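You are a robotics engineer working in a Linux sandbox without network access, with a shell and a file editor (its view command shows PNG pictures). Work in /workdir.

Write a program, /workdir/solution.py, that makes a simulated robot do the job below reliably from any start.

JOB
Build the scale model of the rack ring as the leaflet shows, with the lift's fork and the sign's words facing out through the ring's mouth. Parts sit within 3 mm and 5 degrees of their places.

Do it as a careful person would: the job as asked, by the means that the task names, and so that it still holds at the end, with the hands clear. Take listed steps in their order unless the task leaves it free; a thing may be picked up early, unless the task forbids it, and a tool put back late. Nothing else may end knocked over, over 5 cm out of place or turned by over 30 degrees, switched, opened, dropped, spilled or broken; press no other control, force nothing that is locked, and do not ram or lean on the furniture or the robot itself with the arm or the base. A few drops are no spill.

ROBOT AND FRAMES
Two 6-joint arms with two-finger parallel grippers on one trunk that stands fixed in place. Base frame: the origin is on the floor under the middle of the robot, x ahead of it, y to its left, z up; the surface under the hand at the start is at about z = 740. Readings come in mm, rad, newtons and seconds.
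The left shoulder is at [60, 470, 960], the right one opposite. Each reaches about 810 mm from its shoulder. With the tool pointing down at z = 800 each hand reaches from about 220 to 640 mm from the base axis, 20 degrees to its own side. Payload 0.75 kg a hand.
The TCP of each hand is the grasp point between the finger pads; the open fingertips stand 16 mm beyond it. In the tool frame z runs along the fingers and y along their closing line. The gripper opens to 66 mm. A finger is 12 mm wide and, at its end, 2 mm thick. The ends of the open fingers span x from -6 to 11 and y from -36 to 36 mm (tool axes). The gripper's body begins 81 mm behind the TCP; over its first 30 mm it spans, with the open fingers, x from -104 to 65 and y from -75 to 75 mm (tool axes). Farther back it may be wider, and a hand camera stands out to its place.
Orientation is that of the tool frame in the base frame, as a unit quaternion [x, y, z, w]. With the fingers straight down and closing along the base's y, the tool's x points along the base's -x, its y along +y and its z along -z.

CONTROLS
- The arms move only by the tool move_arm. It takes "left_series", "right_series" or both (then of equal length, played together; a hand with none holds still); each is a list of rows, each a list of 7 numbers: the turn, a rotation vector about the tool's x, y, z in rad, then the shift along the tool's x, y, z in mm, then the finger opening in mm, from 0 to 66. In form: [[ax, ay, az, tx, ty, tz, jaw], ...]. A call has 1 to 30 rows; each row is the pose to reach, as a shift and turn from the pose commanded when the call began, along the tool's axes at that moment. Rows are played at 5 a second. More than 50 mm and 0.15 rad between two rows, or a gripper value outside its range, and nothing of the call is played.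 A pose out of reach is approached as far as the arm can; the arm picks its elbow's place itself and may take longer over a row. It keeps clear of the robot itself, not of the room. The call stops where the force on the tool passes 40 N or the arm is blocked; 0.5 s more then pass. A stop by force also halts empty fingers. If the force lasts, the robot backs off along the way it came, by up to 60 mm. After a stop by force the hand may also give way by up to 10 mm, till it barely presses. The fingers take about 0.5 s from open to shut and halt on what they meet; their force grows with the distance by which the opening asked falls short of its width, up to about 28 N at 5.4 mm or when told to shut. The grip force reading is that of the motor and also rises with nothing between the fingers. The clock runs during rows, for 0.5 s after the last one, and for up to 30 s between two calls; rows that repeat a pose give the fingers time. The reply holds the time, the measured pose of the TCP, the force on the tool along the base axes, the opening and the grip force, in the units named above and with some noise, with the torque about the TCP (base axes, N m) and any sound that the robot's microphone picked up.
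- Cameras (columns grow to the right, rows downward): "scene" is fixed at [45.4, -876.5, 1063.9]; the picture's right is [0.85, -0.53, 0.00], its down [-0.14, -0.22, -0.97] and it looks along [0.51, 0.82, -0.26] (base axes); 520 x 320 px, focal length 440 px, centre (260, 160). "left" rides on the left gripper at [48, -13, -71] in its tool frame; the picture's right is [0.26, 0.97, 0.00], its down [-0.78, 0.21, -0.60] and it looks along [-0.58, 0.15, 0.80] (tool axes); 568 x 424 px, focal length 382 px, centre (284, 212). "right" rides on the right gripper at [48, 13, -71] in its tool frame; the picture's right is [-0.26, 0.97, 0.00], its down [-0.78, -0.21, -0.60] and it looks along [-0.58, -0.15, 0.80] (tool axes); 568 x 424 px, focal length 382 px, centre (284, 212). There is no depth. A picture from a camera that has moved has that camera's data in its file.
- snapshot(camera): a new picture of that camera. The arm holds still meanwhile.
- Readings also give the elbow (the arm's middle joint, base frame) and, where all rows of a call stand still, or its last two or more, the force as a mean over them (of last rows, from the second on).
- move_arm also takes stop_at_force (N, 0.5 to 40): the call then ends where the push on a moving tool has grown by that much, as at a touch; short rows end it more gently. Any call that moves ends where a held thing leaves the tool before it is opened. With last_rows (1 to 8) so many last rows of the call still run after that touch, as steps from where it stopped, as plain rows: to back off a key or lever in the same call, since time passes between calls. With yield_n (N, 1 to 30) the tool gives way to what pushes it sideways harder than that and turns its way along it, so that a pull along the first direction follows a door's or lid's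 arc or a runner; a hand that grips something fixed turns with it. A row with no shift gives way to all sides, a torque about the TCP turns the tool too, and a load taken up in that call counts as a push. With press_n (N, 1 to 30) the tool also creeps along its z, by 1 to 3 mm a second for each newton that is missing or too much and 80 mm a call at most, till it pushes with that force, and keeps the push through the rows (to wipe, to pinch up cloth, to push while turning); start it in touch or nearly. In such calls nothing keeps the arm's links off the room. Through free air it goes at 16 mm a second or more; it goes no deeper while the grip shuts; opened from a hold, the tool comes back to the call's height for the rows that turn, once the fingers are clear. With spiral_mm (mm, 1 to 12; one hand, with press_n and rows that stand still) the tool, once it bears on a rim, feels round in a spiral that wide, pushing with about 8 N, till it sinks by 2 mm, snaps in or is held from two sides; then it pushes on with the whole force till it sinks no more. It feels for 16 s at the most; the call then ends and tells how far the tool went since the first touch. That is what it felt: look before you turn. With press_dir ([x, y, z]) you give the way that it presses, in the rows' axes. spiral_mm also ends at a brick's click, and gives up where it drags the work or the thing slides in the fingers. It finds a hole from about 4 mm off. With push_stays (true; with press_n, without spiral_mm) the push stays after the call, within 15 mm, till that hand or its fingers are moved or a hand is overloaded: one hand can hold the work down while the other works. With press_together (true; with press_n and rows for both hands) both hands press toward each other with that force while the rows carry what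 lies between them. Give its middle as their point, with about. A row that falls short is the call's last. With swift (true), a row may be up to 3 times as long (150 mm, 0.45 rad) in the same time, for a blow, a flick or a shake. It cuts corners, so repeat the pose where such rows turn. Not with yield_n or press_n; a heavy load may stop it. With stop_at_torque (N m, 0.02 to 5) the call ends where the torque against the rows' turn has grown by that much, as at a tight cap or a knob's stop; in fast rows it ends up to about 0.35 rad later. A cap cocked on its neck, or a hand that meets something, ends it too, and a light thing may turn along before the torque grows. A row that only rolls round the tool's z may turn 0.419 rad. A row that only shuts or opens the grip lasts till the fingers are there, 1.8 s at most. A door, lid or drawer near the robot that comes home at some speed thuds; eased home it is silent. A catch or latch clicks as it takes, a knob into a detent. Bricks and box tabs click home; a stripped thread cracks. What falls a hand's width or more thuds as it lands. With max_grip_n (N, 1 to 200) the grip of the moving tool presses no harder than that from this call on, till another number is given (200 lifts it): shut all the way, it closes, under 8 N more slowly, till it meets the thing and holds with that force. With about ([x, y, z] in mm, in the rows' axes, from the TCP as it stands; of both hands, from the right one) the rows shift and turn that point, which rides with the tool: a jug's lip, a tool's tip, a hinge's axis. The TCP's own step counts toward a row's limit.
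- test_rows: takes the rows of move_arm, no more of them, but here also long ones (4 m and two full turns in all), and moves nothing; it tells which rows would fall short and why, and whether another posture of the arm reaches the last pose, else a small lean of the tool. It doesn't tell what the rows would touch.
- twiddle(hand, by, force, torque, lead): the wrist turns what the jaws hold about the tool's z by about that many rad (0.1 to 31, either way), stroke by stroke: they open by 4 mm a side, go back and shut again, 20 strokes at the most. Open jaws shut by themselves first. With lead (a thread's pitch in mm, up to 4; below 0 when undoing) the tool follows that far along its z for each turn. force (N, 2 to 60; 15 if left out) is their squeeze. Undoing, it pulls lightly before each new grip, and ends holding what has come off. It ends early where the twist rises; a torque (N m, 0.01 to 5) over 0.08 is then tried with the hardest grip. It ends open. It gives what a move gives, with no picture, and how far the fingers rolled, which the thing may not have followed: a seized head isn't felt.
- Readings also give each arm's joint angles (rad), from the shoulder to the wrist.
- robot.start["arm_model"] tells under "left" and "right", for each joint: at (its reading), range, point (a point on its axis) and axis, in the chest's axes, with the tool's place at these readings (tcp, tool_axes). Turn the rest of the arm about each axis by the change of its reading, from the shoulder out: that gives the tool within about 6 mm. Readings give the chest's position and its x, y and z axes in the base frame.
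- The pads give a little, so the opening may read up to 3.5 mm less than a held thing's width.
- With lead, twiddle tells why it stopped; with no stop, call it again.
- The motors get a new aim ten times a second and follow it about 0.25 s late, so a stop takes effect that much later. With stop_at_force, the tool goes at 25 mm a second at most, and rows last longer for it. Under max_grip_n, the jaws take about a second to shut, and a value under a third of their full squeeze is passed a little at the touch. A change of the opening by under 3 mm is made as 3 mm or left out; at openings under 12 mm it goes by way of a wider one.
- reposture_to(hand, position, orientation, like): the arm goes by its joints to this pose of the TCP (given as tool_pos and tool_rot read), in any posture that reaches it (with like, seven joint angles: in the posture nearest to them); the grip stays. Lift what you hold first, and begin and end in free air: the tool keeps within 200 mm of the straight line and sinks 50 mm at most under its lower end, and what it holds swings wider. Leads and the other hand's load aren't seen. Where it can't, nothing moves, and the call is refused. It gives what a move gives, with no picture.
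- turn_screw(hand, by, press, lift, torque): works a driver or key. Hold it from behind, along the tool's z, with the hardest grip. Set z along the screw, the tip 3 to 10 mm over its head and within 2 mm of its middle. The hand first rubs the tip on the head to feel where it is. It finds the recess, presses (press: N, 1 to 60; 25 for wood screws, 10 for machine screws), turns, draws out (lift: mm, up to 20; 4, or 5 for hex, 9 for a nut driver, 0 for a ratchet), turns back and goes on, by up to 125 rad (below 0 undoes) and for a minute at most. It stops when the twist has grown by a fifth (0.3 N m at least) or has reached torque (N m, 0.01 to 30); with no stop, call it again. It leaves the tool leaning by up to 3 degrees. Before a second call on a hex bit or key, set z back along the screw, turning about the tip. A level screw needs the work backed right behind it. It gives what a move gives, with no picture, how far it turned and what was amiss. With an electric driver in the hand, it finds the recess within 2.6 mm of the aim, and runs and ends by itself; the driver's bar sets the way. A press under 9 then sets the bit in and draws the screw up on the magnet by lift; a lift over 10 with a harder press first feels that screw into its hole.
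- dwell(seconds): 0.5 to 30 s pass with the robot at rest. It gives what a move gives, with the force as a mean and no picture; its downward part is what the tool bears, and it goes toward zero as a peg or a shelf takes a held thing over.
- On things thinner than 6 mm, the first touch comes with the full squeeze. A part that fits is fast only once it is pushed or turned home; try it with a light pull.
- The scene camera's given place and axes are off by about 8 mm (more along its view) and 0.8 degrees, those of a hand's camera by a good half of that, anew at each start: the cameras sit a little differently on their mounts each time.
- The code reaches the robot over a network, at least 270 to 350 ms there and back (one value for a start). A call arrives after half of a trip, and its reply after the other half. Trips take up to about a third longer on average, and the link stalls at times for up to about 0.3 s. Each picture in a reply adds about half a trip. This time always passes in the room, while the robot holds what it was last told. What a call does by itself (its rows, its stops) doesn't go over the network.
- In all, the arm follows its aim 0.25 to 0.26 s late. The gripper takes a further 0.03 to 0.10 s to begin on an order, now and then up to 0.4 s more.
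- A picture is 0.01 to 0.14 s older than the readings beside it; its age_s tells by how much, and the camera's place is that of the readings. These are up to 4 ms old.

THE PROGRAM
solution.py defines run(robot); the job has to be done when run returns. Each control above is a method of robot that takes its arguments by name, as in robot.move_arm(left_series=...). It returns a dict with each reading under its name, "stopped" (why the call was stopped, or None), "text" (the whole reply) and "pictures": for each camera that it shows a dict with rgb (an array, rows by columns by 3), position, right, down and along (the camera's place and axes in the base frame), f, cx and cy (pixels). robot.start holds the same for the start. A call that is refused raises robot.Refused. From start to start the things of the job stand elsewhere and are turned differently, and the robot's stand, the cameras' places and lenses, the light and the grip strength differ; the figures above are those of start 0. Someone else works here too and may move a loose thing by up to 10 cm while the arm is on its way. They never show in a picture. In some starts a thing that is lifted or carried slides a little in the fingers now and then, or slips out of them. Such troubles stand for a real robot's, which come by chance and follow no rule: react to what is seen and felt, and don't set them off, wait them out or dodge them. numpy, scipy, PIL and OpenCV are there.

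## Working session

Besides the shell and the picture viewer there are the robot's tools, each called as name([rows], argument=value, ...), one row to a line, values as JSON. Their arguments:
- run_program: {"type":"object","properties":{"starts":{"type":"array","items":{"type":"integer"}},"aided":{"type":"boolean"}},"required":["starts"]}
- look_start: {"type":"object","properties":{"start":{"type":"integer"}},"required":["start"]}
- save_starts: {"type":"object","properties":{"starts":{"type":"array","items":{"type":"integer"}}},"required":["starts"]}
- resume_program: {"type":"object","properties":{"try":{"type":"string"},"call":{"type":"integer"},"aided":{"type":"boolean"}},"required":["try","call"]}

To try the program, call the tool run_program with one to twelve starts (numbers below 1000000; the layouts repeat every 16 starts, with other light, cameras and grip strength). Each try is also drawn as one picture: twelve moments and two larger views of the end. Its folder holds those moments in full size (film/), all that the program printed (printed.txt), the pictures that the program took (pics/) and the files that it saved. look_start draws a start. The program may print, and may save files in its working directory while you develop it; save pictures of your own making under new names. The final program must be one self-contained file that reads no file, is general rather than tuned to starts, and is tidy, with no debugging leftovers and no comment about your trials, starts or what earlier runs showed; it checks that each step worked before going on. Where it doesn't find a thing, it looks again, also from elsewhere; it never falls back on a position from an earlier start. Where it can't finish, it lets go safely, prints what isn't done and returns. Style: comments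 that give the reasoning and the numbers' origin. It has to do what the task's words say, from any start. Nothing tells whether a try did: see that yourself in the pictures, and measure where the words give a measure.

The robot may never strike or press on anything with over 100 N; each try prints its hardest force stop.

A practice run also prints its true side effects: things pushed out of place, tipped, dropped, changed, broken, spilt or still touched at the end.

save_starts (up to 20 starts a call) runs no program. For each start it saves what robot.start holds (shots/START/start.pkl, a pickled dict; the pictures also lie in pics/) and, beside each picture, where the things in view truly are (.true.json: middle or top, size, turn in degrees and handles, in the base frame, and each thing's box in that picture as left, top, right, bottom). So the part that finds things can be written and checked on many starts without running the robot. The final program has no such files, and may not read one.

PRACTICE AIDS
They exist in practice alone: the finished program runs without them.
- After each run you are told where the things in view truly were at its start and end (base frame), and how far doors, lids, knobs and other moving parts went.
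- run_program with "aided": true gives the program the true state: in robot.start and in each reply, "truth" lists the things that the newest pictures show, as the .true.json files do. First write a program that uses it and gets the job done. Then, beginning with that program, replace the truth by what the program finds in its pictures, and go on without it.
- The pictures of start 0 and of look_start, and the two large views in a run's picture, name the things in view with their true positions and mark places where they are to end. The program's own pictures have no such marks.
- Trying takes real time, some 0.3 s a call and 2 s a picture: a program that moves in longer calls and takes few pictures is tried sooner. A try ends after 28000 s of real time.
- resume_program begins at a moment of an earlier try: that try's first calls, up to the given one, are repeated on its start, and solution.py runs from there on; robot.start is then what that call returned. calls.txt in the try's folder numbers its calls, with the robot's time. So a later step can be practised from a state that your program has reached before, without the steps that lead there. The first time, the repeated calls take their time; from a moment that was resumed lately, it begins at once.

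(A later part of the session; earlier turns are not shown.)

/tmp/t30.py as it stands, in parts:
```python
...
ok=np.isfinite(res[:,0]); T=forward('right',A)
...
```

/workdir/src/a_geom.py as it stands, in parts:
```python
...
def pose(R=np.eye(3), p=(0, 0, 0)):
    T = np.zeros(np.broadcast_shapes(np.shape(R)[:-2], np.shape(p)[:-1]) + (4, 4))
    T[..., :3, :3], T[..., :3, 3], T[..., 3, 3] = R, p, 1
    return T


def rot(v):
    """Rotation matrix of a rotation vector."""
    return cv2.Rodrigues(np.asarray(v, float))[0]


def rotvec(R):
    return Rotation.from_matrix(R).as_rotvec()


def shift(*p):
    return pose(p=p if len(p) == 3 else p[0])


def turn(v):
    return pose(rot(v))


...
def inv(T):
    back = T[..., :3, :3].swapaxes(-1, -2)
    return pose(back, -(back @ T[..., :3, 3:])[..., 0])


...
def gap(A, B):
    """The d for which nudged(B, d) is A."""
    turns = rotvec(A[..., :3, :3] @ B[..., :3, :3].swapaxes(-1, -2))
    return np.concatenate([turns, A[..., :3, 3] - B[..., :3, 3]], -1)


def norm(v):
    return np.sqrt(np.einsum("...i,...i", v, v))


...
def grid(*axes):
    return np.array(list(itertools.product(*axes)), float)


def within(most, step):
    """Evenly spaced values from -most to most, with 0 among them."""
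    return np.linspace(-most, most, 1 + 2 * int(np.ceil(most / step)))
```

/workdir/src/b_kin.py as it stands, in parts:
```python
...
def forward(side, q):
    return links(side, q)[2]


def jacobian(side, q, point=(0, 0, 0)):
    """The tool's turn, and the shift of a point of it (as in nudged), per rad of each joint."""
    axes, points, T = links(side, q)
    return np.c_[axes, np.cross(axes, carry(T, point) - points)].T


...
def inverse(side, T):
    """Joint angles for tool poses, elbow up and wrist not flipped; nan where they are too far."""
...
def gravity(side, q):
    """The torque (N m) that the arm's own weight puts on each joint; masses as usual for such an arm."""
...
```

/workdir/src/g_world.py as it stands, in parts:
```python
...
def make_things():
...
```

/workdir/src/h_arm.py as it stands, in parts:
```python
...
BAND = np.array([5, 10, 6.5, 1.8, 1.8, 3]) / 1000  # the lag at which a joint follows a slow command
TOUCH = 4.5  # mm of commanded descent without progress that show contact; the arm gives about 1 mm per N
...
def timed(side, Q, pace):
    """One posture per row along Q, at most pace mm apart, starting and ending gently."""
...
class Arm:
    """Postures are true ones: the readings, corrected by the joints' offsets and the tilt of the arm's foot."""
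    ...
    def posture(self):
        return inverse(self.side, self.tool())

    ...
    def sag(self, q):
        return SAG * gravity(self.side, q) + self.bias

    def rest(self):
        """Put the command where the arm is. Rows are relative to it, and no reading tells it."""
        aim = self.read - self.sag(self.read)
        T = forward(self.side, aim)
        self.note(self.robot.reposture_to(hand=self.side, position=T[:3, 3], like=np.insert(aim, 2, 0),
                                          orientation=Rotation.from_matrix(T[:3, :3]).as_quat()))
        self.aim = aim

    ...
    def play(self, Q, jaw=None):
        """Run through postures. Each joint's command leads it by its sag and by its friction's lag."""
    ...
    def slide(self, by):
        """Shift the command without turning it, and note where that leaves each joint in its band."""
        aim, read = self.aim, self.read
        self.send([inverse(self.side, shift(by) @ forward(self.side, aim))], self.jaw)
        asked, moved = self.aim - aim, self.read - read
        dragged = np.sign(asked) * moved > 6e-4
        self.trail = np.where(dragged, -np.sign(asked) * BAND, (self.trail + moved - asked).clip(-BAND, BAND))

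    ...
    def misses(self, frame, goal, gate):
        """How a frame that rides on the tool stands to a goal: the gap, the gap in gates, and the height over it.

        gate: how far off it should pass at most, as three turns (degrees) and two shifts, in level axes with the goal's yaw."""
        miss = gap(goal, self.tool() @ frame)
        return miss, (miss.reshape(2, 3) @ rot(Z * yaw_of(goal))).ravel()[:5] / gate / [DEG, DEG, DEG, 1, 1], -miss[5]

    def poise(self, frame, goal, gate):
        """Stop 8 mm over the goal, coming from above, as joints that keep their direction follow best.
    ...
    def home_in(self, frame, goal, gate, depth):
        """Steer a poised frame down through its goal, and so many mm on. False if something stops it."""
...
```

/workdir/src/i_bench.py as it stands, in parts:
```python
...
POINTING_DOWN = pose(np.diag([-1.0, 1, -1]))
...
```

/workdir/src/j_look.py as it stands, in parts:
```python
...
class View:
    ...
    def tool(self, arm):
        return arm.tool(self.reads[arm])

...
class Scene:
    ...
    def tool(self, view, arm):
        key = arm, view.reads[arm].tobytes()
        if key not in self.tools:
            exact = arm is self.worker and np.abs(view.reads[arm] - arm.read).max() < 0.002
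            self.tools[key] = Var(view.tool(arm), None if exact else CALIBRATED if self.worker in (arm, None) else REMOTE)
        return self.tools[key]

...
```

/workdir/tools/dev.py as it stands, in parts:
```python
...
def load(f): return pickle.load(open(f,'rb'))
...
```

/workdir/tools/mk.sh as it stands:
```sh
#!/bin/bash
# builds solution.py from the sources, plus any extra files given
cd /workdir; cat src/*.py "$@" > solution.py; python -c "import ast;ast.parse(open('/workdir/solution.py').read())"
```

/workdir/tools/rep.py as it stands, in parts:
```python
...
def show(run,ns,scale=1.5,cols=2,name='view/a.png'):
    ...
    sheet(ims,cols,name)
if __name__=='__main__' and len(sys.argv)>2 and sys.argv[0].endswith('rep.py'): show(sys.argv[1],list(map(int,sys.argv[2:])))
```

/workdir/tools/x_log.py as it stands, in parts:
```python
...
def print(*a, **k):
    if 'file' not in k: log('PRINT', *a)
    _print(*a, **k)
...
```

```bash
cd /workdir && cat > /tmp/t32.py <<'E'
src=open('/tmp/t30.py').read().replace('print(','(lambda *a:0)('); exec(src)
Ta=forward('right',A+np.nan_to_num(res)); pair=ok[1:]&ok[:-1]
Db=gap(Ta[1:],Ta[:-1]); rel=inv(Ta[:-1])@Ta[1:]; Dt=np.c_[Rotation.from_matrix(rel[:,:3,:3]).as_rotvec(),rel[:,:3,3]]
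for mode in ('joints','rows'):
  i=pair&(M[1:]==mode)
  for nm,D in (('base',Db),('tool',Dt)):
    o=[]
    for j in range(6):
        per=np.linspace(0.003,0.012,500) if j<3 else np.linspace(0.5,1.6,500)
        c=np.cos(2*np.pi*D[i,j][None]/per[:,None]).mean(1); o.append('%.4f:%.2f'%(per[c.argmax()],c.max()))
    print(mode,nm,o)
  o=[]
  for j in range(6):
    per=np.linspace(0.001,0.008,3000); c=np.abs(np.exp(2j*np.pi*R[ok&(M==mode),j][None]/per[:,None]).mean(1))[per>0.0012]; o.append('%.4f:%.2f'%(per[per>0.0012][c.argmax()],c.max()))
  print(mode,'joint',o)
E
python /tmp/t32.py
```

```text
joints base ['0.0088:0.09', '0.0034:0.12', '0.0039:0.13', '0.8703:0.14', '0.8307:0.18', '0.5397:0.10']
joints tool ['0.0049:0.17', '0.0044:0.27', '0.0120:0.11', '0.5948:0.19', '0.5044:0.19', '1.3465:0.19']
joints joint ['0.0017:0.38', '0.0017:0.35', '0.0017:0.29', '0.0017:0.40', '0.0017:0.51', '0.0017:0.55']
rows base ['0.0097:0.09', '0.0120:0.01', '0.0088:0.21', '1.6000:0.08', '0.9519:0.07', '0.6653:0.14']
rows tool ['0.0035:0.19', '0.0094:0.21', '0.0045:0.11', '0.7689:0.16', '1.1062:0.06', '0.5220:0.14']
rows joint ['0.0017:0.34', '0.0017:0.25', '0.0017:0.25', '0.0017:0.53', '0.0017:0.44', '0.0017:0.51']
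```

```bash
cd /workdir && cat > tools/x_steps.py <<'E'


import pickle
def run(robot):
    arm = Arm(robot, "right"); arm.rest(); out = []
    rng = np.random.default_rng(1)
    T = shift(470, -380, 960) @ turn([0.25, -0.3, 0.5]) @ POINTING_DOWN
    arm.play(timed("right", np.linspace(arm.posture(), inverse("right", T), 30), 25))
    R = forward("right", arm.aim)[:3, :3]
    way = np.array([-3, 3.5, 2.0])
    for mode in ("base", "tool", "free"):
        for lap in range(4):
            for k in range(17):
                by = (-1) ** lap * (way + rng.uniform(-0.9, 0.9, 3))
                if mode == "base": by = np.round(by)
                if mode == "tool": by = R @ np.round(R.T @ by)
                arm.slide(by)
                out.append((lap, mode, k, arm.aim, arm.read))
    pickle.dump(out, open("steps.pkl", "wb"))
E
tools/mk.sh tools/x_steps.py
```

```text
(no output)
```

run_program(starts=[4], aided=true)

```text
start 4: the program ran to its end; ended at 211 s after 206 calls; force stops 0; side effects: none; picture: runs/032_start4/film.png
truly, at the start (base frame, mm): model board middle [432.0, -91.0, 750.0], turned -84.0 degrees; red footed rack section middle [574.0, 293.0, 800.0], turned -20.0 degrees; rack section middle [291.0, 316.0, 794.0], turned 28.0 degrees; rack section middle [408.0, 160.0, 794.0], turned -95.0 degrees; rack section middle [561.0, 129.0, 794.0], turned -20.0 degrees; green footed rack section middle [574.0, -486.0, 800.0], turned -31.0 degrees; model pedestal middle [272.0, -334.0, 753.0], turned 11.0 degrees; model lift mast middle [457.0, -330.0, 788.0], turned -90.0 degrees; model lift fork middle [580.0, -370.0, 749.0], turned 43.0 degrees; model bin middle [302.0, -402.0, 748.0], turned -11.0 degrees; model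 tie beam middle [453.0, -522.0, 744.0], turned -70.0 degrees; model sign middle [519.0, -330.0, 760.0], turned -90.0 degrees
truly, at the end (base frame, mm): model board middle [432.0, -91.0, 750.0], turned -84.0 degrees; red footed rack section middle [574.0, 293.0, 800.0], turned -20.0 degrees; rack section middle [291.0, 316.0, 794.0], turned 28.0 degrees; rack section middle [408.0, 160.0, 794.0], turned -95.0 degrees; rack section middle [561.0, 129.0, 794.0], turned -20.0 degrees; green footed rack section middle [574.0, -486.0, 800.0], turned -31.0 degrees; model pedestal middle [272.0, -334.0, 753.0], turned 11.0 degrees; model lift mast middle [457.0, -330.0, 788.0], turned -90.0 degrees; model lift fork middle [580.0, -370.0, 749.0], turned 43.0 degrees; model bin middle [302.0, -402.0, 748.0], turned -11.0 degrees; model tie beam middle [453.0, -522.0, 744.0], turned -70.0 degrees; model sign middle [519.0, -330.0, 760.0], turned -90.0 degrees; leaflet middle [745.0, -151.0, 873.0], turned -94.0 degrees
```

```bash
cd /workdir && cat > /tmp/t33.py <<'E'
import pickle,sys,numpy as np,cv2
exec(open('src/a_geom.py').read()); exec(open('src/b_kin.py').read())
np.set_printoptions(precision=2,suppress=True,linewidth=200)
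SAG = np.array([0, 2.7, 2.7, 9, 9, 0]) / 1000
out=pickle.load(open(f'runs/032_start4/steps.pkl','rb'))
L=np.array([o[0] for o in out]); M=np.array([o[1] for o in out]); K=np.array([o[2] for o in out]); A=np.array([o[3] for o in out]); R=np.array([o[4] for o in out])
lag=R-A-SAG*np.array([gravity('right',r) for r in R]); res=np.full_like(lag,np.nan)
print(np.diff(A,axis=0)[3:8].mean(0)*1e3)
for m in ('base','tool','free'):
    for l in range(4):
        i=(M==m)&(L==l)&(K>=5); res[i]=lag[i]-lag[i].mean(0); print(m,l,'mean',lag[i].mean(0)*1e3,'sd',lag[i].std(0)*1e3)
ok=np.isfinite(res[:,0])
E=np.array([jacobian('right',a)@r for a,r in zip(A,res)])*np.r_[1e3,1e3,1e3,1,1,1]
for m in ('base','tool','free'): print(m,E[ok&(M==m)].std(0))
E
python /tmp/t33.py
```

```text
[ 10.79 -10.13   4.8   -4.15   1.68  13.75]
base 0 mean [-6.85 10.99 -8.56  3.29 -1.69 -4.16] sd [1.13 0.67 0.63 0.68 0.66 1.3 ]
base 1 mean [ 5.41 -7.43  8.35 -1.38  0.99  5.26] sd [0.82 0.66 2.18 0.76 0.69 0.85]
base 2 mean [-6.05 11.72 -7.92  3.15 -0.98 -3.78] sd [1.12 0.69 1.41 0.64 1.71 1.23]
base 3 mean [ 6.29 -8.16  9.82 -1.58 -0.87  6.18] sd [0.77 0.61 1.17 0.49 1.09 1.01]
tool 0 mean [-5.71 10.46 -8.08  2.79 -0.81 -2.94] sd [0.82 0.64 1.24 0.78 1.79 1.13]
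tool 1 mean [ 6.51 -7.37  9.41 -1.87  0.24  6.49] sd [0.76 0.93 1.13 0.5  0.84 1.43]
tool 2 mean [-5.83 11.58 -8.25  3.15 -1.96 -3.82] sd [0.94 1.03 1.42 0.76 1.78 1.23]
tool 3 mean [ 6.24 -7.15  9.39 -1.27  0.4   5.92] sd [0.95 0.86 1.78 0.69 1.22 1.5 ]
free 0 mean [-5.99 11.51 -9.04  3.32 -1.34 -3.29] sd [0.83 0.94 1.27 0.48 0.91 1.05]
free 1 mean [ 5.38 -7.86  8.99 -1.11  0.53  5.34] sd [0.84 0.79 2.31 0.57 1.08 0.92]
free 2 mean [ -4.9   12.2  -10.01   2.56  -0.73  -2.31] sd [0.6  1.19 1.16 0.44 1.01 0.93]
free 3 mean [ 6.31 -6.7   7.77 -1.77  2.09  6.54] sd [0.96 0.89 1.42 0.78 1.17 0.94]
base [0.55 1.36 0.77 0.4  0.35 0.48]
tool [0.54 1.53 0.79 0.39 0.31 0.39]
free [0.6  1.11 0.71 0.44 0.28 0.44]
```

```bash
cd /workdir && cat > tools/simarm.py <<'E'
# offline model of the soft arm: command noise on a grid, backlash in each joint
exec(open('/workdir/tools/dev.py').read())
import pickle,glob,os
class SimArm(Arm):
    def __init__(self, side, q, rng):
        self.side, self.rng = side, rng
        self.offset, self.tilt, self.bias, self.trail = np.zeros(6), np.zeros(2), np.zeros(6), np.zeros(6)
        self.load = None; self.jaw = 20; self.read = q.copy(); self.aim = q - self.sag(q); self.calls = 0
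        self.B = np.array([5.6, 9.5, 9, 2.6, 1.8, 4.8]) / 1000 * rng.uniform(0.8, 1.2, 6); self.err = rng.normal(size=6) * [0.5, 1.5, 1.5, 1, 1, 0.5] / 1000
        self.G = Rotation.random(random_state=rng.integers(1e9)).as_matrix(); self.R0 = forward(side, q)[:3, :3] @ rot(rng.normal(size=3) * 0.02); self.track = []
    def send(self, aims, jaws):
        self.calls += 1
        for aim in aims:
            T = forward(self.side, aim)
            a = inverse(self.side, pose(self.R0 @ rot(np.round(rotvec(self.R0.T @ T[:3, :3]) / 0.0073) * 0.0073), self.G @ np.round(self.G.T @ T[:3, 3])))
            if not np.isfinite(a).all(): a = aim
            e = a + SAG * gravity(self.side, a) + self.err; B = self.B + self.rng.normal(size=6) * 0.0005
            self.read = np.clip(self.read, e - B, e + B)
        self.read = self.read + (e - self.read) * 0.02 + self.rng.normal(size=6) * 1.5e-4
        self.aim = aim; self.track.append(self.tool())
    def solve(self, T): return inverse(self.side, T)
def cases():
    if os.path.exists('/tmp/cases.pkl'): return pickle.load(open('/tmp/cases.pkl', 'rb'))
    th = make_things(); out = {}
    for f in sorted(glob.glob('/workdir/runs/02[68]_*/m_*.pkl')):
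        m = pickle.load(open(f, 'rb')); a = m['state']['arms'][m['worker']]
        if a['load'] and len(m['views']) == 2:
            p = th[a['load']]; out[f.split('/')[-2], a['load']] = (m['worker'], a['read'], a['hold'] @ shift(p.tips.mean(0)), p.gate, a['load'])
    out = list(out.values()); pickle.dump(out, open('/tmp/cases.pkl', 'wb')); return out
def trial(case, rng, cls=SimArm, depth=2.5):
    side, q, frame, gate, name = case
    goal = shift(-8 * Z) @ forward(side, q) @ frame
    arm = cls(side, inverse(side, shift([*rng.normal(size=2) * 2, 25]) @ goal @ inv(frame)), rng)
    arm.poise(frame, goal, gate); goal = shift(*rng.normal(size=2) * 0.4, 0) @ goal; n = arm.calls; arm.track = [arm.tool()]
    ok = arm.home_in(frame, goal, gate, depth)
    m = np.array([gap(T @ frame, goal) for T in arm.track]); h = m[:, 5]
    k = np.flatnonzero(h < -1)
    if not len(k) or k[0] == 0: return np.nan, np.nan, arm.calls - n, q[2], n
    k = k[0]; u = (h[k - 1] + 1) / (h[k - 1] - h[k]); at = m[k - 1] + u * (m[k] - m[k - 1])
    return norm(at[3:5]), norm(m[:k + 1, 3:5]).max(), arm.calls - n, q[2], n
def evaluate(cls=SimArm, reps=3, label=''):
    rng = np.random.default_rng(0); r = np.array([trial(c, rng, cls) for c in cases() for _ in range(reps)])
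    txt = label
    for lo, hi in ((0, 0.9), (0.9, 1.3), (1.3, 3)):
        x = r[(r[:, 3] > lo) & (r[:, 3] < hi)]
        txt += ' | n%d abort %.2f land %.2f/%.2f <0.6: %.2f >1.5: %.2f max %.1f calls %.1f' % (len(x), np.isnan(x[:, 0]).mean(), *np.nanpercentile(x[:, 0], [50, 90]), (x[:, 0] < 0.6).mean(), (x[:, 0] > 1.5).mean(), np.nanpercentile(x[:, 1], 95), x[:, 2].mean())
    print(txt, flush=True)
E
cat > /tmp/t34.py <<'E'
exec(open('/workdir/tools/simarm.py').read())
evaluate(label='now')
E
export OMP_NUM_THREADS=1 OPENBLAS_NUM_THREADS=1; time python /tmp/t34.py
cat > /tmp/t35.py <<'E'
import re,glob,numpy as np
r=[]
for f in glob.glob('/workdir/runs/028_*/log.txt'):
    prev=None
    for l in open(f):
        if 'poised' in l: prev=np.array(re.findall(r'\[([^\]]*)\]',l)[-1].split(),float); done=False
        elif ' creep ' in l and not done:
            v=np.array(re.findall(r'\[([^\]]*)\]',l)[-1].split(),float)
            if v[5]<0: u=prev[5]/(prev[5]-v[5]); r.append(np.hypot(*(prev+u*(v-prev))[3:5])); done=True
            prev=v
print(len(r),np.percentile(r,[50,90,97]))
E
python /tmp/t35.py
```

```text
now | n99 abort 0.02 land 0.59/1.09 <0.6: 0.54 >1.5: 0.05 max 2.6 calls 7.9 | n174 abort 0.01 land 0.62/1.26 <0.6: 0.48 >1.5: 0.04 max 2.5 calls 8.4 | n39 abort 0.05 land 0.63/1.44 <0.6: 0.46 >1.5: 0.10 max 2.9 calls 7.8
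149 [0.56187682 1.11902353 1.36276025]
real	0m12.397s
user	0m11.845s
sys	0m0.392s
```

```bash
cd /workdir && cat > /tmp/t34.py <<'E'
exec(open('/workdir/tools/simarm.py').read())
P=dict(doubt=0.1,care=0.4,gain=1.0,size=0.0,hover=3.5,until=-0.5,maxs=2.0,wait=1.0,opt=1.0)
class V(SimArm):
    def creep(self, point, by):
        J, per_mm = jacobian(self.side, self.posture(), point)[3:], np.linalg.inv(jacobian(self.side, self.aim))[:, 3:]
        best, care = np.zeros(3), np.array([1, 1, P['care']])
        for size in (9, 3, 0.8):
            tried = best + size * GR
            trails = self.trail - tried @ per_mm.T
            held = trails.clip(-BAND*P['opt'], BAND*P['opt'])
            doubt = P['doubt'] * norm((held - self.trail.clip(-BAND*P['opt'], BAND*P['opt'])) * norm(J.T * care))
            best = tried[np.argmin(np.sqrt(norm(((held - trails) @ J.T - by) * care)**2+doubt**2+(P['size']*norm(tried))**2))]
        self.slide(best)
    def home_in(self, frame, goal, gate, depth):
        (miss, off, height), owed = self.misses(frame, goal, gate), 0.0
        for step in range(30):
            if height < 0.5 - depth: return True
            waits = norm(off[3:]) > P['wait'] and height > 0.5 and step < 16
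            sink = np.clip(height - P['hover'], 0.2, 1.5) if waits else np.clip(height + depth, 1.0, P['maxs'])
            self.creep(frame[:3, 3], np.r_[P['gain']*miss[3:5] * (height > P['until']), -sink])
            before, (miss, off, height) = height, self.misses(frame, goal, gate)
            owed = 0.0 if before - height > 0.4 * sink else owed + sink - before + height
            if owed > TOUCH + 1.5: break
        return False
GR=grid(*[within(1, 0.2)] * 3)
def t(**k):
    old=dict(P); P.update(k); evaluate(V,3,'%-22s'%str(k).replace("'",'')); P.update(old)
if __name__=='__main__':
    BAND[:]=np.array([5.5,9.5,8.5,2.5,1.8,4.8])/1000
    t(); t(doubt=0.25); t(size=0.1); t(gain=0.7); t(until=-1.5); t(maxs=1.4); t(maxs=3); t(care=0.8); t(hover=2); t(opt=0.85)
E
export OMP_NUM_THREADS=1 OPENBLAS_NUM_THREADS=1; time python /tmp/t34.py | sed 's/abort/ab/g; s/land //g; s/calls/c/g'
```

```text
{}                     | n99 ab 0.16 0.66/1.25 <0.6: 0.37 >1.5: 0.03 max 3.0 c 8.1 | n174 ab 0.09 0.61/1.30 <0.6: 0.45 >1.5: 0.07 max 2.6 c 8.8 | n39 ab 0.03 0.68/1.20 <0.6: 0.38 >1.5: 0.03 max 2.3 c 8.2
{doubt: 0.25}          | n99 ab 0.16 0.90/1.76 <0.6: 0.25 >1.5: 0.21 max 2.5 c 7.8 | n174 ab 0.13 0.95/1.76 <0.6: 0.21 >1.5: 0.18 max 2.4 c 8.2 | n39 ab 0.03 0.80/1.39 <0.6: 0.33 >1.5: 0.05 max 2.5 c 7.4
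{size: 0.1}            | n99 ab 0.10 0.62/1.52 <0.6: 0.40 >1.5: 0.10 max 2.8 c 8.9 | n174 ab 0.14 0.75/1.24 <0.6: 0.29 >1.5: 0.05 max 2.5 c 9.1 | n39 ab 0.08 0.56/0.95 <0.6: 0.54 >1.5: 0.00 max 2.1 c 8.0
{gain: 0.7}            | n99 ab 0.05 0.74/1.22 <0.6: 0.37 >1.5: 0.07 max 2.7 c 9.1 | n174 ab 0.05 0.61/1.28 <0.6: 0.45 >1.5: 0.05 max 2.5 c 9.2 | n39 ab 0.03 0.62/1.11 <0.6: 0.38 >1.5: 0.05 max 2.5 c 8.1
{until: -1.5}          | n99 ab 0.08 0.64/1.31 <0.6: 0.43 >1.5: 0.08 max 2.7 c 8.9 | n174 ab 0.09 0.60/1.14 <0.6: 0.45 >1.5: 0.04 max 2.5 c 9.1 | n39 ab 0.08 0.52/1.00 <0.6: 0.56 >1.5: 0.00 max 2.4 c 8.4
{maxs: 1.4}            | n99 ab 0.24 0.57/1.25 <0.6: 0.42 >1.5: 0.03 max 2.8 c 11.9 | n174 ab 0.26 0.57/1.07 <0.6: 0.42 >1.5: 0.03 max 2.6 c 10.2 | n39 ab 0.26 0.55/0.92 <0.6: 0.38 >1.5: 0.00 max 1.9 c 10.1
{maxs: 3}              | n99 ab 0.06 0.74/1.17 <0.6: 0.35 >1.5: 0.02 max 2.5 c 7.5 | n174 ab 0.05 0.59/1.22 <0.6: 0.49 >1.5: 0.02 max 2.5 c 7.5 | n39 ab 0.00 0.49/0.72 <0.6: 0.72 >1.5: 0.00 max 2.0 c 5.5
{care: 0.8}            | n99 ab 0.05 0.62/1.10 <0.6: 0.44 >1.5: 0.02 max 2.8 c 8.8 | n174 ab 0.01 0.64/1.21 <0.6: 0.45 >1.5: 0.02 max 2.6 c 8.4 | n39 ab 0.00 0.56/1.06 <0.6: 0.54 >1.5: 0.05 max 2.9 c 9.1
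{hover: 2}             | n99 ab 0.09 0.60/1.35 <0.6: 0.45 >1.5: 0.07 max 2.8 c 7.3 | n174 ab 0.10 0.58/1.12 <0.6: 0.48 >1.5: 0.03 max 2.7 c 7.5 | n39 ab 0.03 0.55/1.23 <0.6: 0.54 >1.5: 0.08 max 2.2 c 6.9
{opt: 0.85}            | n99 ab 0.16 0.59/1.27 <0.6: 0.42 >1.5: 0.05 max 2.7 c 10.7 | n174 ab 0.09 0.58/1.12 <0.6: 0.47 >1.5: 0.02 max 2.6 c 11.6 | n39 ab 0.00 0.56/0.98 <0.6: 0.54 >1.5: 0.00 max 1.8 c 10.8
real	1m20.168s
user	1m20.074s
sys	0m0.084s
```

```bash
cd /workdir && python - <<'E'
s=open('/tmp/t34.py').read()
s=s.replace("""            best = tried[np.argmin(np.sqrt(norm(((held - trails) @ J.T - by) * care)**2+doubt**2+(P['size']*norm(tried))**2))]
        self.slide(best)""","""            moves=(held - trails) @ J.T
            k=np.argmin(np.sqrt(norm((moves - by) * care)**2+doubt**2+(P['size']*norm(tried))**2)); best = tried[k]
        self.slide(best); return -moves[k,2]""")
s=s.replace("            self.creep(frame[:3, 3], np.r_[P","            sink=self.creep(frame[:3, 3], np.r_[P")
s=s.replace("owed = 0.0 if before - height > 0.4 * sink else owed + sink - before + height","owed = 0.0 if abs(before - height) > max(0.4 * sink, 0.5) else owed + sink - before + height")
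s=s.replace("np.clip(height + depth, 1.0, P['maxs'])","np.clip(height + depth, P['mins'], P['maxs'])")
s=s.replace("P=dict(doubt=0.1,care=0.4,gain=1.0,size=0.0,hover=3.5,until=-0.5,maxs=2.0,wait=1.0,opt=1.0)","P=dict(doubt=0.07,care=0.6,gain=1.0,size=0.0,hover=2.5,until=-1.5,maxs=3,wait=1.0,opt=1.0,mins=1.2)")
s=s[:s.index("    t(); t(")]+"    t(); t(doubt=0.03); t(doubt=0.1); t(gain=0.8); t(maxs=2); t(maxs=4.5); t(care=1); t(care=0.35); t(hover=1.2); t(opt=0.9); t(wait=0.6)\n"
s=s.replace("evaluate(V,3,","evaluate(V,5,")
open('/tmp/t34.py','w').write(s)
s=open('tools/simarm.py').read().replace("((0, 0.9), (0.9, 1.3), (1.3, 3))","((0, 0.9), (0.9, 3))"); open('tools/simarm.py','w').write(s)
E
export OMP_NUM_THREADS=1 OPENBLAS_NUM_THREADS=1; time python /tmp/t34.py | sed 's/abort/ab/g; s/land //g; s/calls/c/g'
```

```text
{}                     | n165 ab 0.01 0.58/1.23 <0.6: 0.52 >1.5: 0.05 max 3.0 c 6.8 | n355 ab 0.00 0.54/1.14 <0.6: 0.54 >1.5: 0.04 max 2.6 c 6.1
{doubt: 0.03}          | n165 ab 0.00 0.53/1.11 <0.6: 0.56 >1.5: 0.02 max 2.8 c 6.8 | n355 ab 0.00 0.55/1.14 <0.6: 0.56 >1.5: 0.03 max 2.6 c 6.4
{doubt: 0.1}           | n165 ab 0.00 0.67/1.22 <0.6: 0.45 >1.5: 0.05 max 2.7 c 6.6 | n355 ab 0.00 0.55/1.12 <0.6: 0.55 >1.5: 0.03 max 2.7 c 6.8
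{gain: 0.8}            | n165 ab 0.00 0.60/1.15 <0.6: 0.50 >1.5: 0.02 max 2.6 c 6.8 | n355 ab 0.00 0.57/1.21 <0.6: 0.53 >1.5: 0.04 max 2.5 c 6.5
{maxs: 2}              | n165 ab 0.00 0.57/1.32 <0.6: 0.53 >1.5: 0.05 max 3.0 c 7.9 | n355 ab 0.00 0.55/1.06 <0.6: 0.57 >1.5: 0.05 max 2.8 c 8.0
{maxs: 4.5}            | n165 ab 0.00 0.59/1.14 <0.6: 0.52 >1.5: 0.05 max 2.8 c 6.0 | n355 ab 0.00 0.54/1.14 <0.6: 0.57 >1.5: 0.03 max 2.7 c 5.5
{care: 1}              | n165 ab 0.00 0.61/1.23 <0.6: 0.49 >1.5: 0.05 max 3.0 c 6.4 | n355 ab 0.00 0.54/1.17 <0.6: 0.56 >1.5: 0.03 max 2.8 c 6.6
{care: 0.35}           | n165 ab 0.01 0.56/1.18 <0.6: 0.54 >1.5: 0.06 max 2.6 c 6.9 | n355 ab 0.00 0.54/1.18 <0.6: 0.59 >1.5: 0.04 max 2.5 c 7.0
{hover: 1.2}           | n165 ab 0.00 0.60/1.26 <0.6: 0.48 >1.5: 0.06 max 2.8 c 6.3 | n355 ab 0.00 0.53/1.13 <0.6: 0.59 >1.5: 0.03 max 2.6 c 5.9
{opt: 0.9}             | n165 ab 0.01 0.56/1.04 <0.6: 0.55 >1.5: 0.01 max 2.8 c 7.3 | n355 ab 0.00 0.50/1.01 <0.6: 0.62 >1.5: 0.01 max 2.6 c 7.2
{wait: 0.6}            | n165 ab 0.01 0.56/1.10 <0.6: 0.56 >1.5: 0.04 max 2.7 c 8.9 | n355 ab 0.00 0.55/1.21 <0.6: 0.55 >1.5: 0.06 max 2.8 c 8.9
real	2m28.766s
user	2m28.553s
sys	0m0.140s
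```

```bash
cd /workdir && export OMP_NUM_THREADS=1 OPENBLAS_NUM_THREADS=1; cat > /tmp/t36.py <<'E'
exec(open('/workdir/tools/rep.py').read().replace("__main__","x"))
show('028_start7',[150,151],scale=1.25)
E
python /tmp/t36.py; grep -E "\] m1(4[4-9]|50) " runs/028_start7/log.txt | sed 's/board [^|]*| //' | cut -c1-170
```

```text
[1326 1942s] m144  sign 72/0.77 [-1.72 -1.75  0.12 -0.12  2.18 -5.19]
[1330 1952s] m145  sign 71/0.73 [ 6.72  0.15 -0.86 -0.46 -0.5  -2.73]
[1337 1962s] m146  tie beam 190/0.81 42/0.87 [-0.06 -0.14 -0.23 -0.02 -0.41  0.32] | sign 68/0.51 67/0.87 [-2.35  0.35  0.43  0.58  4.87  4.39]
[1342 1968s] m147  tie beam 190/0.79 50/0.87 [-0.11  0.32  0.07  0.15  0.09 -0.01] | sign 51/0.60 68/0.84 [-1.91  0.    0.16  0.04 -0.41 -0.1 ]
[1349 1976s] m148  tie beam 179/0.81 50/0.88 [ 0.04 -0.05 -0.05  0.06  0.07 -0.16] | sign 48/0.56 71/0.83 [-3.98  0.14  0.32  0.41 -1.31  3.57]
[1356 1984s] m149  tie beam 191/0.79 32/0.88 [-0.06  0.01 -0.02 -0.25  0.11  0.18] | sign 51/0.66 71/0.74 [ 0.06 -0.57  0.38  0.44 -0.43  0.14]
[1381 2012s] m150  tie beam 192/0.77 51/0.85 [0.05 0.37 0.03 0.09 0.96 0.3 ] | sign 47/0.64 72/0.83 [-0.86  0.64  0.03 -0.34  0.68 -0.08]
```

View /workdir/view/a.png

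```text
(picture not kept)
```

```bash
cd /workdir && sed -n '/^class Var/,$p' src/e_fit.py
```

```text
class Var:
    """A pose that a fit may change, with what is known of it beforehand.

    spread is the doubt in its three turns (degrees) and its three shifts (mm); None holds it fixed."""

    def __init__(self, T, spread=None):
        self.T, self.prior, self.spread, self.free = T, T, spread, spread is not None
        if self.free:
            self.info = np.diag((np.asarray(spread) * np.repeat([DEG, 1], 3)) ** -2)


def product(chain):
    T = np.eye(4)
    for var in chain:
        T = T @ var.T
    return T


def leverage(chain, P, direction, index):
    """How far the nudges of a chain's free Vars move world points along the given directions."""
    J, parent = np.zeros((len(P), 6 * len(index))), np.eye(4)
    for var in chain:
        here = parent @ var.T
        if var in index:
            k, R = 6 * index[var], parent[:3, :3]
            J[:, k:k + 6] += np.c_[np.cross(P - here[:3, 3], direction) @ R, direction @ R]
        parent = here
    return J


def soften(edges, blur):
    """Blur a field of edges so that a lone edge keeps its size, and no crowd of them passes 1."""
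    pairs = np.ascontiguousarray(edges, np.complex64)[..., None].view(np.float32)
    soft = cv2.GaussianBlur(pairs, (0, 0), blur).view(np.complex64)[..., 0] * blur * 2.5
    return soft / np.maximum(np.abs(soft), 1)


class Picture:
    """One picture, with its gradients in brightness and two colour differences."""

    # Colour differences are weighted up: white parts on pale wood differ mostly in hue.
    MIX = np.array([[0.333, 0.333, 0.333], [0.7, -0.7, 0], [0.5, 0.5, -1.0]], np.float32)

    def __init__(self, shot):
        self.rgb = np.asarray(shot["rgb"], np.uint8)
        self.f, self.c = float(shot["f"]), np.array([shot["cx"], shot["cy"]]) - 0.5
        axes = np.c_[shot["right"], shot["down"], shot["along"]]
        self.given = pose(Rotation.from_matrix(axes).as_matrix(), shot["position"])
        self.size = np.array(self.rgb.shape[1::-1])
        image = cv2.GaussianBlur(self.rgb.astype(np.float32) @ self.MIX.T, (0, 0), 0.6)
        self.gx = cv2.Sobel(image, -1, 1, 0, scale=1 / 8)
        self.gy = cv2.Sobel(image, -1, 0, 1, scale=1 / 8)
        self.grain = max(0.7, float(np.percentile(np.hypot(norm(self.gx), norm(self.gy)), 40)))
        self.glare = cv2.erode(cv2.blur(self.rgb[..., 1], (3, 3)), np.ones((5, 5))) > 245  # white shows no edge here
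        self.fields = {}

    def thin(self):
        """Edges, one pixel wide, as numbers of size up to 1 whose angle is twice their normal's.

        Summed along a shape's edges, true edges then add up while clutter cancels out."""
        g = (self.gx * self.gx - self.gy * self.gy).sum(2) + 2j * (self.gx * self.gy).sum(2)
        full, angle = np.sqrt(np.abs(g)).astype(np.float32), np.angle(g).astype(np.float32) / 2
        rows, columns = np.indices(full.shape, np.float32)
        size = np.maximum(full - 1.8 * self.grain, 0)
        for sign in (1, -1):
            size *= full >= cv2.remap(full, columns + sign * np.cos(angle), rows + sign * np.sin(angle), cv2.INTER_LINEAR)
        return size / (size + 2) * np.exp(2j * angle)

    def field(self, blur):
        if blur not in self.fields:
            self.fields[blur] = np.pad(soften(self.thin, blur), 1)
        return self.fields[blur]

    def agreement(self, uv, normal, blur):
        """From -1 to 1: how well the picture shows an edge with this normal at these pixels."""
        at = np.clip(np.rint(uv).astype(int) + 1, 0, self.size + 1)
        return (self.field(blur)[at[..., 1], at[..., 0]] * (normal[..., 0] - 1j * normal[..., 1]) ** 2).real

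    def project(self, P):
        """Pixels of points given in the camera's frame."""
        return self.f * P[..., :2] / np.maximum(P[..., 2:], 1.0) + self.c

    def inside(self, uv, margin=2):
        return ((uv > margin) & (uv < self.size - 1 - margin)).all(-1)

    def edges_near(self, uv, normal, reach, most=4):
        """The strongest edges across each normal: their offsets (px) and their credibility (0 to 1)."""
        steps = np.arange(-reach - 1, reach + 2)
        along = normal[:, ::-1] * [-1, 1]
        across, askew = 0, 0
        for side in (-1.2, 0, 1.2):  # a short stretch of the edge evens out grain and jags
            at = (uv + side * along)[:, None] + steps[:, None] * normal[:, None]
            gx, gy = (cv2.remap(g, at.astype(np.float32), None, cv2.INTER_CUBIC) for g in (self.gx, self.gy))
            across = across + (gx * normal[:, :1, None] + gy * normal[:, 1:, None]) / 3
            askew = askew + (gx * along[:, :1, None] + gy * along[:, 1:, None]) / 3
        across, askew = norm(across), norm(askew)[:, 1:-1]
        before, here, after = across[:, :-2], across[:, 1:-1], across[:, 2:]
        peak = (here >= before) & (here > after)
        offset = steps[1:-1] + 0.5 * (after - before) / np.maximum(2 * here - before - after, 1e-6)
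        strength = np.maximum(here - 2 * askew - 1.2 * self.grain, 0) * peak
        # Sharpening leaves a faint echo beside each strong edge.
        strength *= here > 0.3 * cv2.dilate(here.astype(np.float32), np.ones((1, 7)))
        best = np.argsort(-strength, 1)[:, :most]
        strength = np.take_along_axis(strength, best, 1)
        return np.take_along_axis(offset, best, 1).clip(-reach - 1, reach + 1), strength / (strength + 3.0)


class Sight:
    """One shape in one picture. Camera and shape are each placed by a chain of Vars."""

    def __init__(self, picture, camera, shape, chain, blockers=()):
        self.picture, self.camera, self.shape, self.chain = picture, camera, shape, chain
        self.blockers = blockers  # blockers: (shape, chain, mm to grow it by)

    def relative(self):
        return inv(product(self.camera)) @ product(self.chain)

    def unhidden(self, eye, P, keep):
        keep = keep[~self.shape.hides(eye, P[keep], -self.shape.plump)]
        here = product(self.chain)
        for other, chain, grow in self.blockers:
            if len(keep):
                to_other = inv(product(chain)) @ here
                keep = keep[~other.hides(carry(to_other, eye), carry(to_other, P[keep]), grow)]
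        return keep

    def choose(self, margin=2):
        """Pick the edge points that can be seen, and weigh them by the length of edge they stand for."""
        shape, picture, M = self.shape, self.picture, self.relative()
        eye, P = inv(M)[:3, 3], carry(M, shape.P)
        facing = np.einsum("nkd,nd->nk", shape.faces, eye - shape.P)
        keep = np.flatnonzero((P[:, 2] > 15) & picture.inside(picture.project(P), margin) & (facing.prod(1) <= 0))
        keep = self.unhidden(eye, shape.P, keep)
        uv = picture.project(P[keep])
        along = picture.project(carry(M, shape.P[keep] + 0.1 * shape.step[keep])) - uv
        length, along = 10 * norm(along), unit(along)
        weight = shape.weight[keep] * np.minimum(length / 4, 1)
        if len(keep) > 1:  # two edges within 2.5 px blur into one that lies at neither
            i, j = cKDTree(uv).query_pairs(4.0, output_type="ndarray").T
            apart = np.abs(cross2(along[i], uv[j] - uv[i]))
            close = (np.abs(cross2(along[i], along[j])) < 0.25) & (apart > 0.35) & (apart < 2.5)
            close &= shape.edge[keep[i]] != shape.edge[keep[j]]
            weight[np.unique(np.r_[i[close], j[close]])] *= 0.25
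        self.keep, self.uv, self.weight = keep, uv, weight
        self.normal = along[:, ::-1] * [1, -1]

    def measure(self, reach):
        self.choose()
        self.offset = self.credit = np.zeros((0, 4))
        if len(self.keep):
            self.offset, self.credit = self.picture.edges_near(self.uv, self.normal, reach)

    def leave_to(self, rival):
        """Pass over the edges that another shape accounts for better, like a painted field's round a section's foot."""
        if len(self.keep) and len(rival.keep):
            spots = self.uv[:, None] + self.offset[..., None] * self.normal[:, None]
            far, k = cKDTree(rival.uv).query(spots)
            across = np.abs(((spots - rival.uv[k]) * rival.normal[k]).sum(-1))
            alike = np.abs(cross2(self.normal[:, None], rival.normal[k])) < 0.3
            self.credit = self.credit * ~(alike & (far < 8) & (across < np.minimum(2, np.abs(self.offset))))

    def errors(self, blur):
        """Per point: how far (px) the matching edge lies along the normal, and how sure the match is."""
        uv = self.picture.project(carry(self.relative(), self.shape.P[self.keep]))
        miss = self.offset - ((uv - self.uv) * self.normal).sum(1)[:, None]
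        like = self.credit * np.exp(-0.5 * (miss / blur) ** 2)
        total = like.sum(1)
        return (like * miss).sum(1) / (total + 1e-9), total / (total + 0.12)

    def equations(self, index, sure, noise):
        """The px that each free Var's nudges move the points across their edges, and the points' weights."""
        C = product(self.camera)
        P = carry(product(self.chain), self.shape.P[self.keep])
        Pc = carry(inv(C), P)
        slope = np.c_[self.normal, -(self.normal * Pc[:, :2]).sum(1) / Pc[:, 2]] * self.picture.f / Pc[:, 2:]
        slope = slope @ C[:3, :3].T
        # Points of one edge share its errors, so a long edge counts less than its points.
        w, edge = self.weight * sure, self.shape.edge[self.keep]
        w = w / (1 + np.bincount(edge, w)[edge] / 12) / noise ** 2
        return leverage(self.chain, P, slope, index) - leverage(self.camera, P, slope, index), w

    def colours(self):
        """For each coloured patch in view, its colour and whether the picture shows it there."""
        M, seen = self.relative(), []
        eye = inv(M)[:3, 3]
        P = np.array([p for _, p, _ in self.shape.patches]).reshape(-1, 3)
        uv = self.picture.project(carry(M, P))
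        for k in self.unhidden(eye, P, np.flatnonzero(self.picture.inside(uv))):
            colour, point, normal = self.shape.patches[k]
            if unit(eye - point) @ normal > 0.25:
                rgb = cv2.getRectSubPix(self.picture.rgb, (3, 3), tuple(uv[k])).mean((0, 1))
                seen.append((colour, is_colour(colour, rgb)))
        return seen


def is_colour(name, rgb):
    """Told mostly by hue, with wide limits, as exposure and colour cast vary a lot."""
    hue, saturation, value = cv2.cvtColor(np.float32([[rgb]]), cv2.COLOR_RGB2HSV)[0, 0]
    return {"red": (hue < 16 or hue > 335) and saturation > 0.22, "orange": 10 < hue < 48 and saturation > 0.45,
            "green": 85 < hue < 170 and saturation > 0.15, "blue": 195 < hue < 250 and saturation > 0.3,
            "grey": saturation < 0.25, "pale": saturation < 0.25 and value > 50, "dark": saturation < 0.3 and value < 190}[name]


def cross2(a, b):
    return a[..., 0] * b[..., 1] - a[..., 1] * b[..., 0]


def free_vars(sights):
    return {v: k for k, v in enumerate(dict.fromkeys(v for s in sights for v in s.camera + s.chain if v.free))}


def fit(sights, reaches):
    """Move the free Vars till the shapes' edges lie on the pictures' edges; returns their covariance.

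    Every point is drawn softly to all edges near it, and the softness shrinks with the reach (px)."""
    index = free_vars(sights)
    for reach in reaches:
        for s in sights:
            s.measure(reach)
        for s, rival in itertools.permutations(sights, 2):
            if s.picture is rival.picture:
                s.leave_to(rival)
        for blur in np.geomspace(reach / 2, max(reach / 5, 0.6), 4):
            H = block_diag(*(v.info for v in index))
            g = H @ np.concatenate([gap(v.prior, v.T) for v in index])
            for s in sights:
                if len(s.keep):
                    miss, sure = s.errors(blur)
                    J, w = s.equations(index, sure, 0.6 * blur)
                    H += J.T @ (w[:, None] * J)
                    g += J.T @ (w * miss)
            for v, step in zip(index, np.linalg.solve(H, g).reshape(-1, 6)):
                v.T = nudged(v.T, step)
    return np.linalg.inv(H)


def support(sights):
    """How many points' worth of edge should show, and the share of it that does."""
    due = found = 0.0
    for s in sights:
        s.measure(3)
        sure, glare = s.errors(0.9)[1], s.picture.glare[tuple(np.rint(s.uv).astype(int).T[::-1])]
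        due, found = due + s.weight @ np.where(glare, 0.25 + 0.75 * sure, 1), found + s.weight @ sure
    return due, found / (due + 1e-9)


def colour_match(sights, unseen=1.0):
    """The share of patches that look right, for the colour that does worst; `unseen` where none is in view."""
    seen = [patch for s in sights for patch in s.colours()]
    return min((np.mean([right for name, right in seen if name == colour]) for colour, _ in seen), default=unseen)


def scan(sights, moves, blur, margin=-20):
    """How well the pictures would fit if the shape were moved so (poses in its own frame)."""
    score = np.zeros(len(moves))
    for s in sights:
        s.choose(margin)
        every = 1 + len(s.keep) // 100
        P, step, weight = s.shape.P[s.keep[::every]], s.shape.step[s.keep[::every]], s.weight[::every] * every
        for k in range(0, len(moves), 4000):
            M = s.relative() @ moves[k:k + 4000]
            uv = s.picture.project(carry(M, P))
            along = unit(s.picture.project(carry(M, P + 0.1 * step)) - uv)
            score[k:k + 4000] += s.picture.agreement(uv, along[..., ::-1] * [1, -1], blur) @ weight
    return score


def jog(var, sights, rank):
    """Try a shape's Var all over its wide doubts (2.5 mm or degrees and more), so that a fit begins at the right edges.

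    With a rank over 0, so many better peaks are passed over."""
    chain, pitch = sights[0].chain, np.repeat([1.2 / sights[0].shape.radius / DEG, 1.2], 3)
    rows = grid(*(within(1.6 * doubt, step) if doubt >= 2.5 else [0] for doubt, step in zip(var.spread, pitch)))
    tried, rest = changes(rows), product(chain[chain.index(var) + 1:])
    tried = pose(tried[:, :3, :3] @ var.T[:3, :3], var.T[:3, 3] + rows[:, 3:])
    score = scan(sights, inv(var.T @ rest) @ tried @ rest, 2.5) / (sum(s.weight.sum() for s in sights) + 10)
    score -= 0.015 * norm(rows / var.spread) ** 2
    for _ in range(rank):
        score[np.abs((rows - rows[score.argmax()]) / pitch).max(1) < 2.5] = -np.inf
    var.T = tried[score.argmax()] if np.isfinite(score.max()) else var.T


def aim_search(sights, turn_by, roll_by, blur=2.0, most=3):
    """The likeliest turns of the camera (up to so many rad) that bring the shapes onto the picture's edges."""
    for s in sights:
        s.choose()
    if sum(len(s.keep) for s in sights) < 5:
        return []
    picture, camera = sights[0].picture, product(sights[0].camera)
    P = np.vstack([carry(s.relative(), s.shape.P[s.keep]) for s in sights])
    normal, weight = np.vstack([s.normal for s in sights]), np.hstack([s.weight for s in sights])
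    some = np.linspace(0, len(P) - 1, min(len(P), 260)).astype(int)
    P, normal, weight = P[some], normal[some], weight[some]
    pitch = 1.5 * blur / picture.f
    spread = np.sqrt(np.mean(norm(picture.project(P) - picture.project(P).mean(0)) ** 2)) + 1
    pans = np.arange(-turn_by, turn_by + 1e-9, pitch)
    rolls = np.linspace(-roll_by, roll_by, 1 + 2 * int(np.ceil(roll_by * spread / (1.5 * blur))))
    axis = unit(P.mean(0))
    across = unit(np.cross(Y, axis))
    turns = Rotation.from_rotvec(grid(pans, pans) @ np.array([across, np.cross(axis, across)])).as_matrix()
    score = np.array([picture.agreement(picture.project((P @ rot(axis * roll).T) @ turns.transpose(0, 2, 1)),
                                        normal, blur) @ weight for roll in rolls])
    best = score.max(0).reshape(len(pans), -1).astype(np.float32)
    peaks = np.flatnonzero(best == cv2.dilate(best, np.ones((5, 5))))
    peaks = peaks[np.argsort(-best.flat[peaks])][:most]
    return [camera @ pose((turns[k] @ rot(axis * rolls[score[:, k].argmax()])).T) for k in peaks]
```

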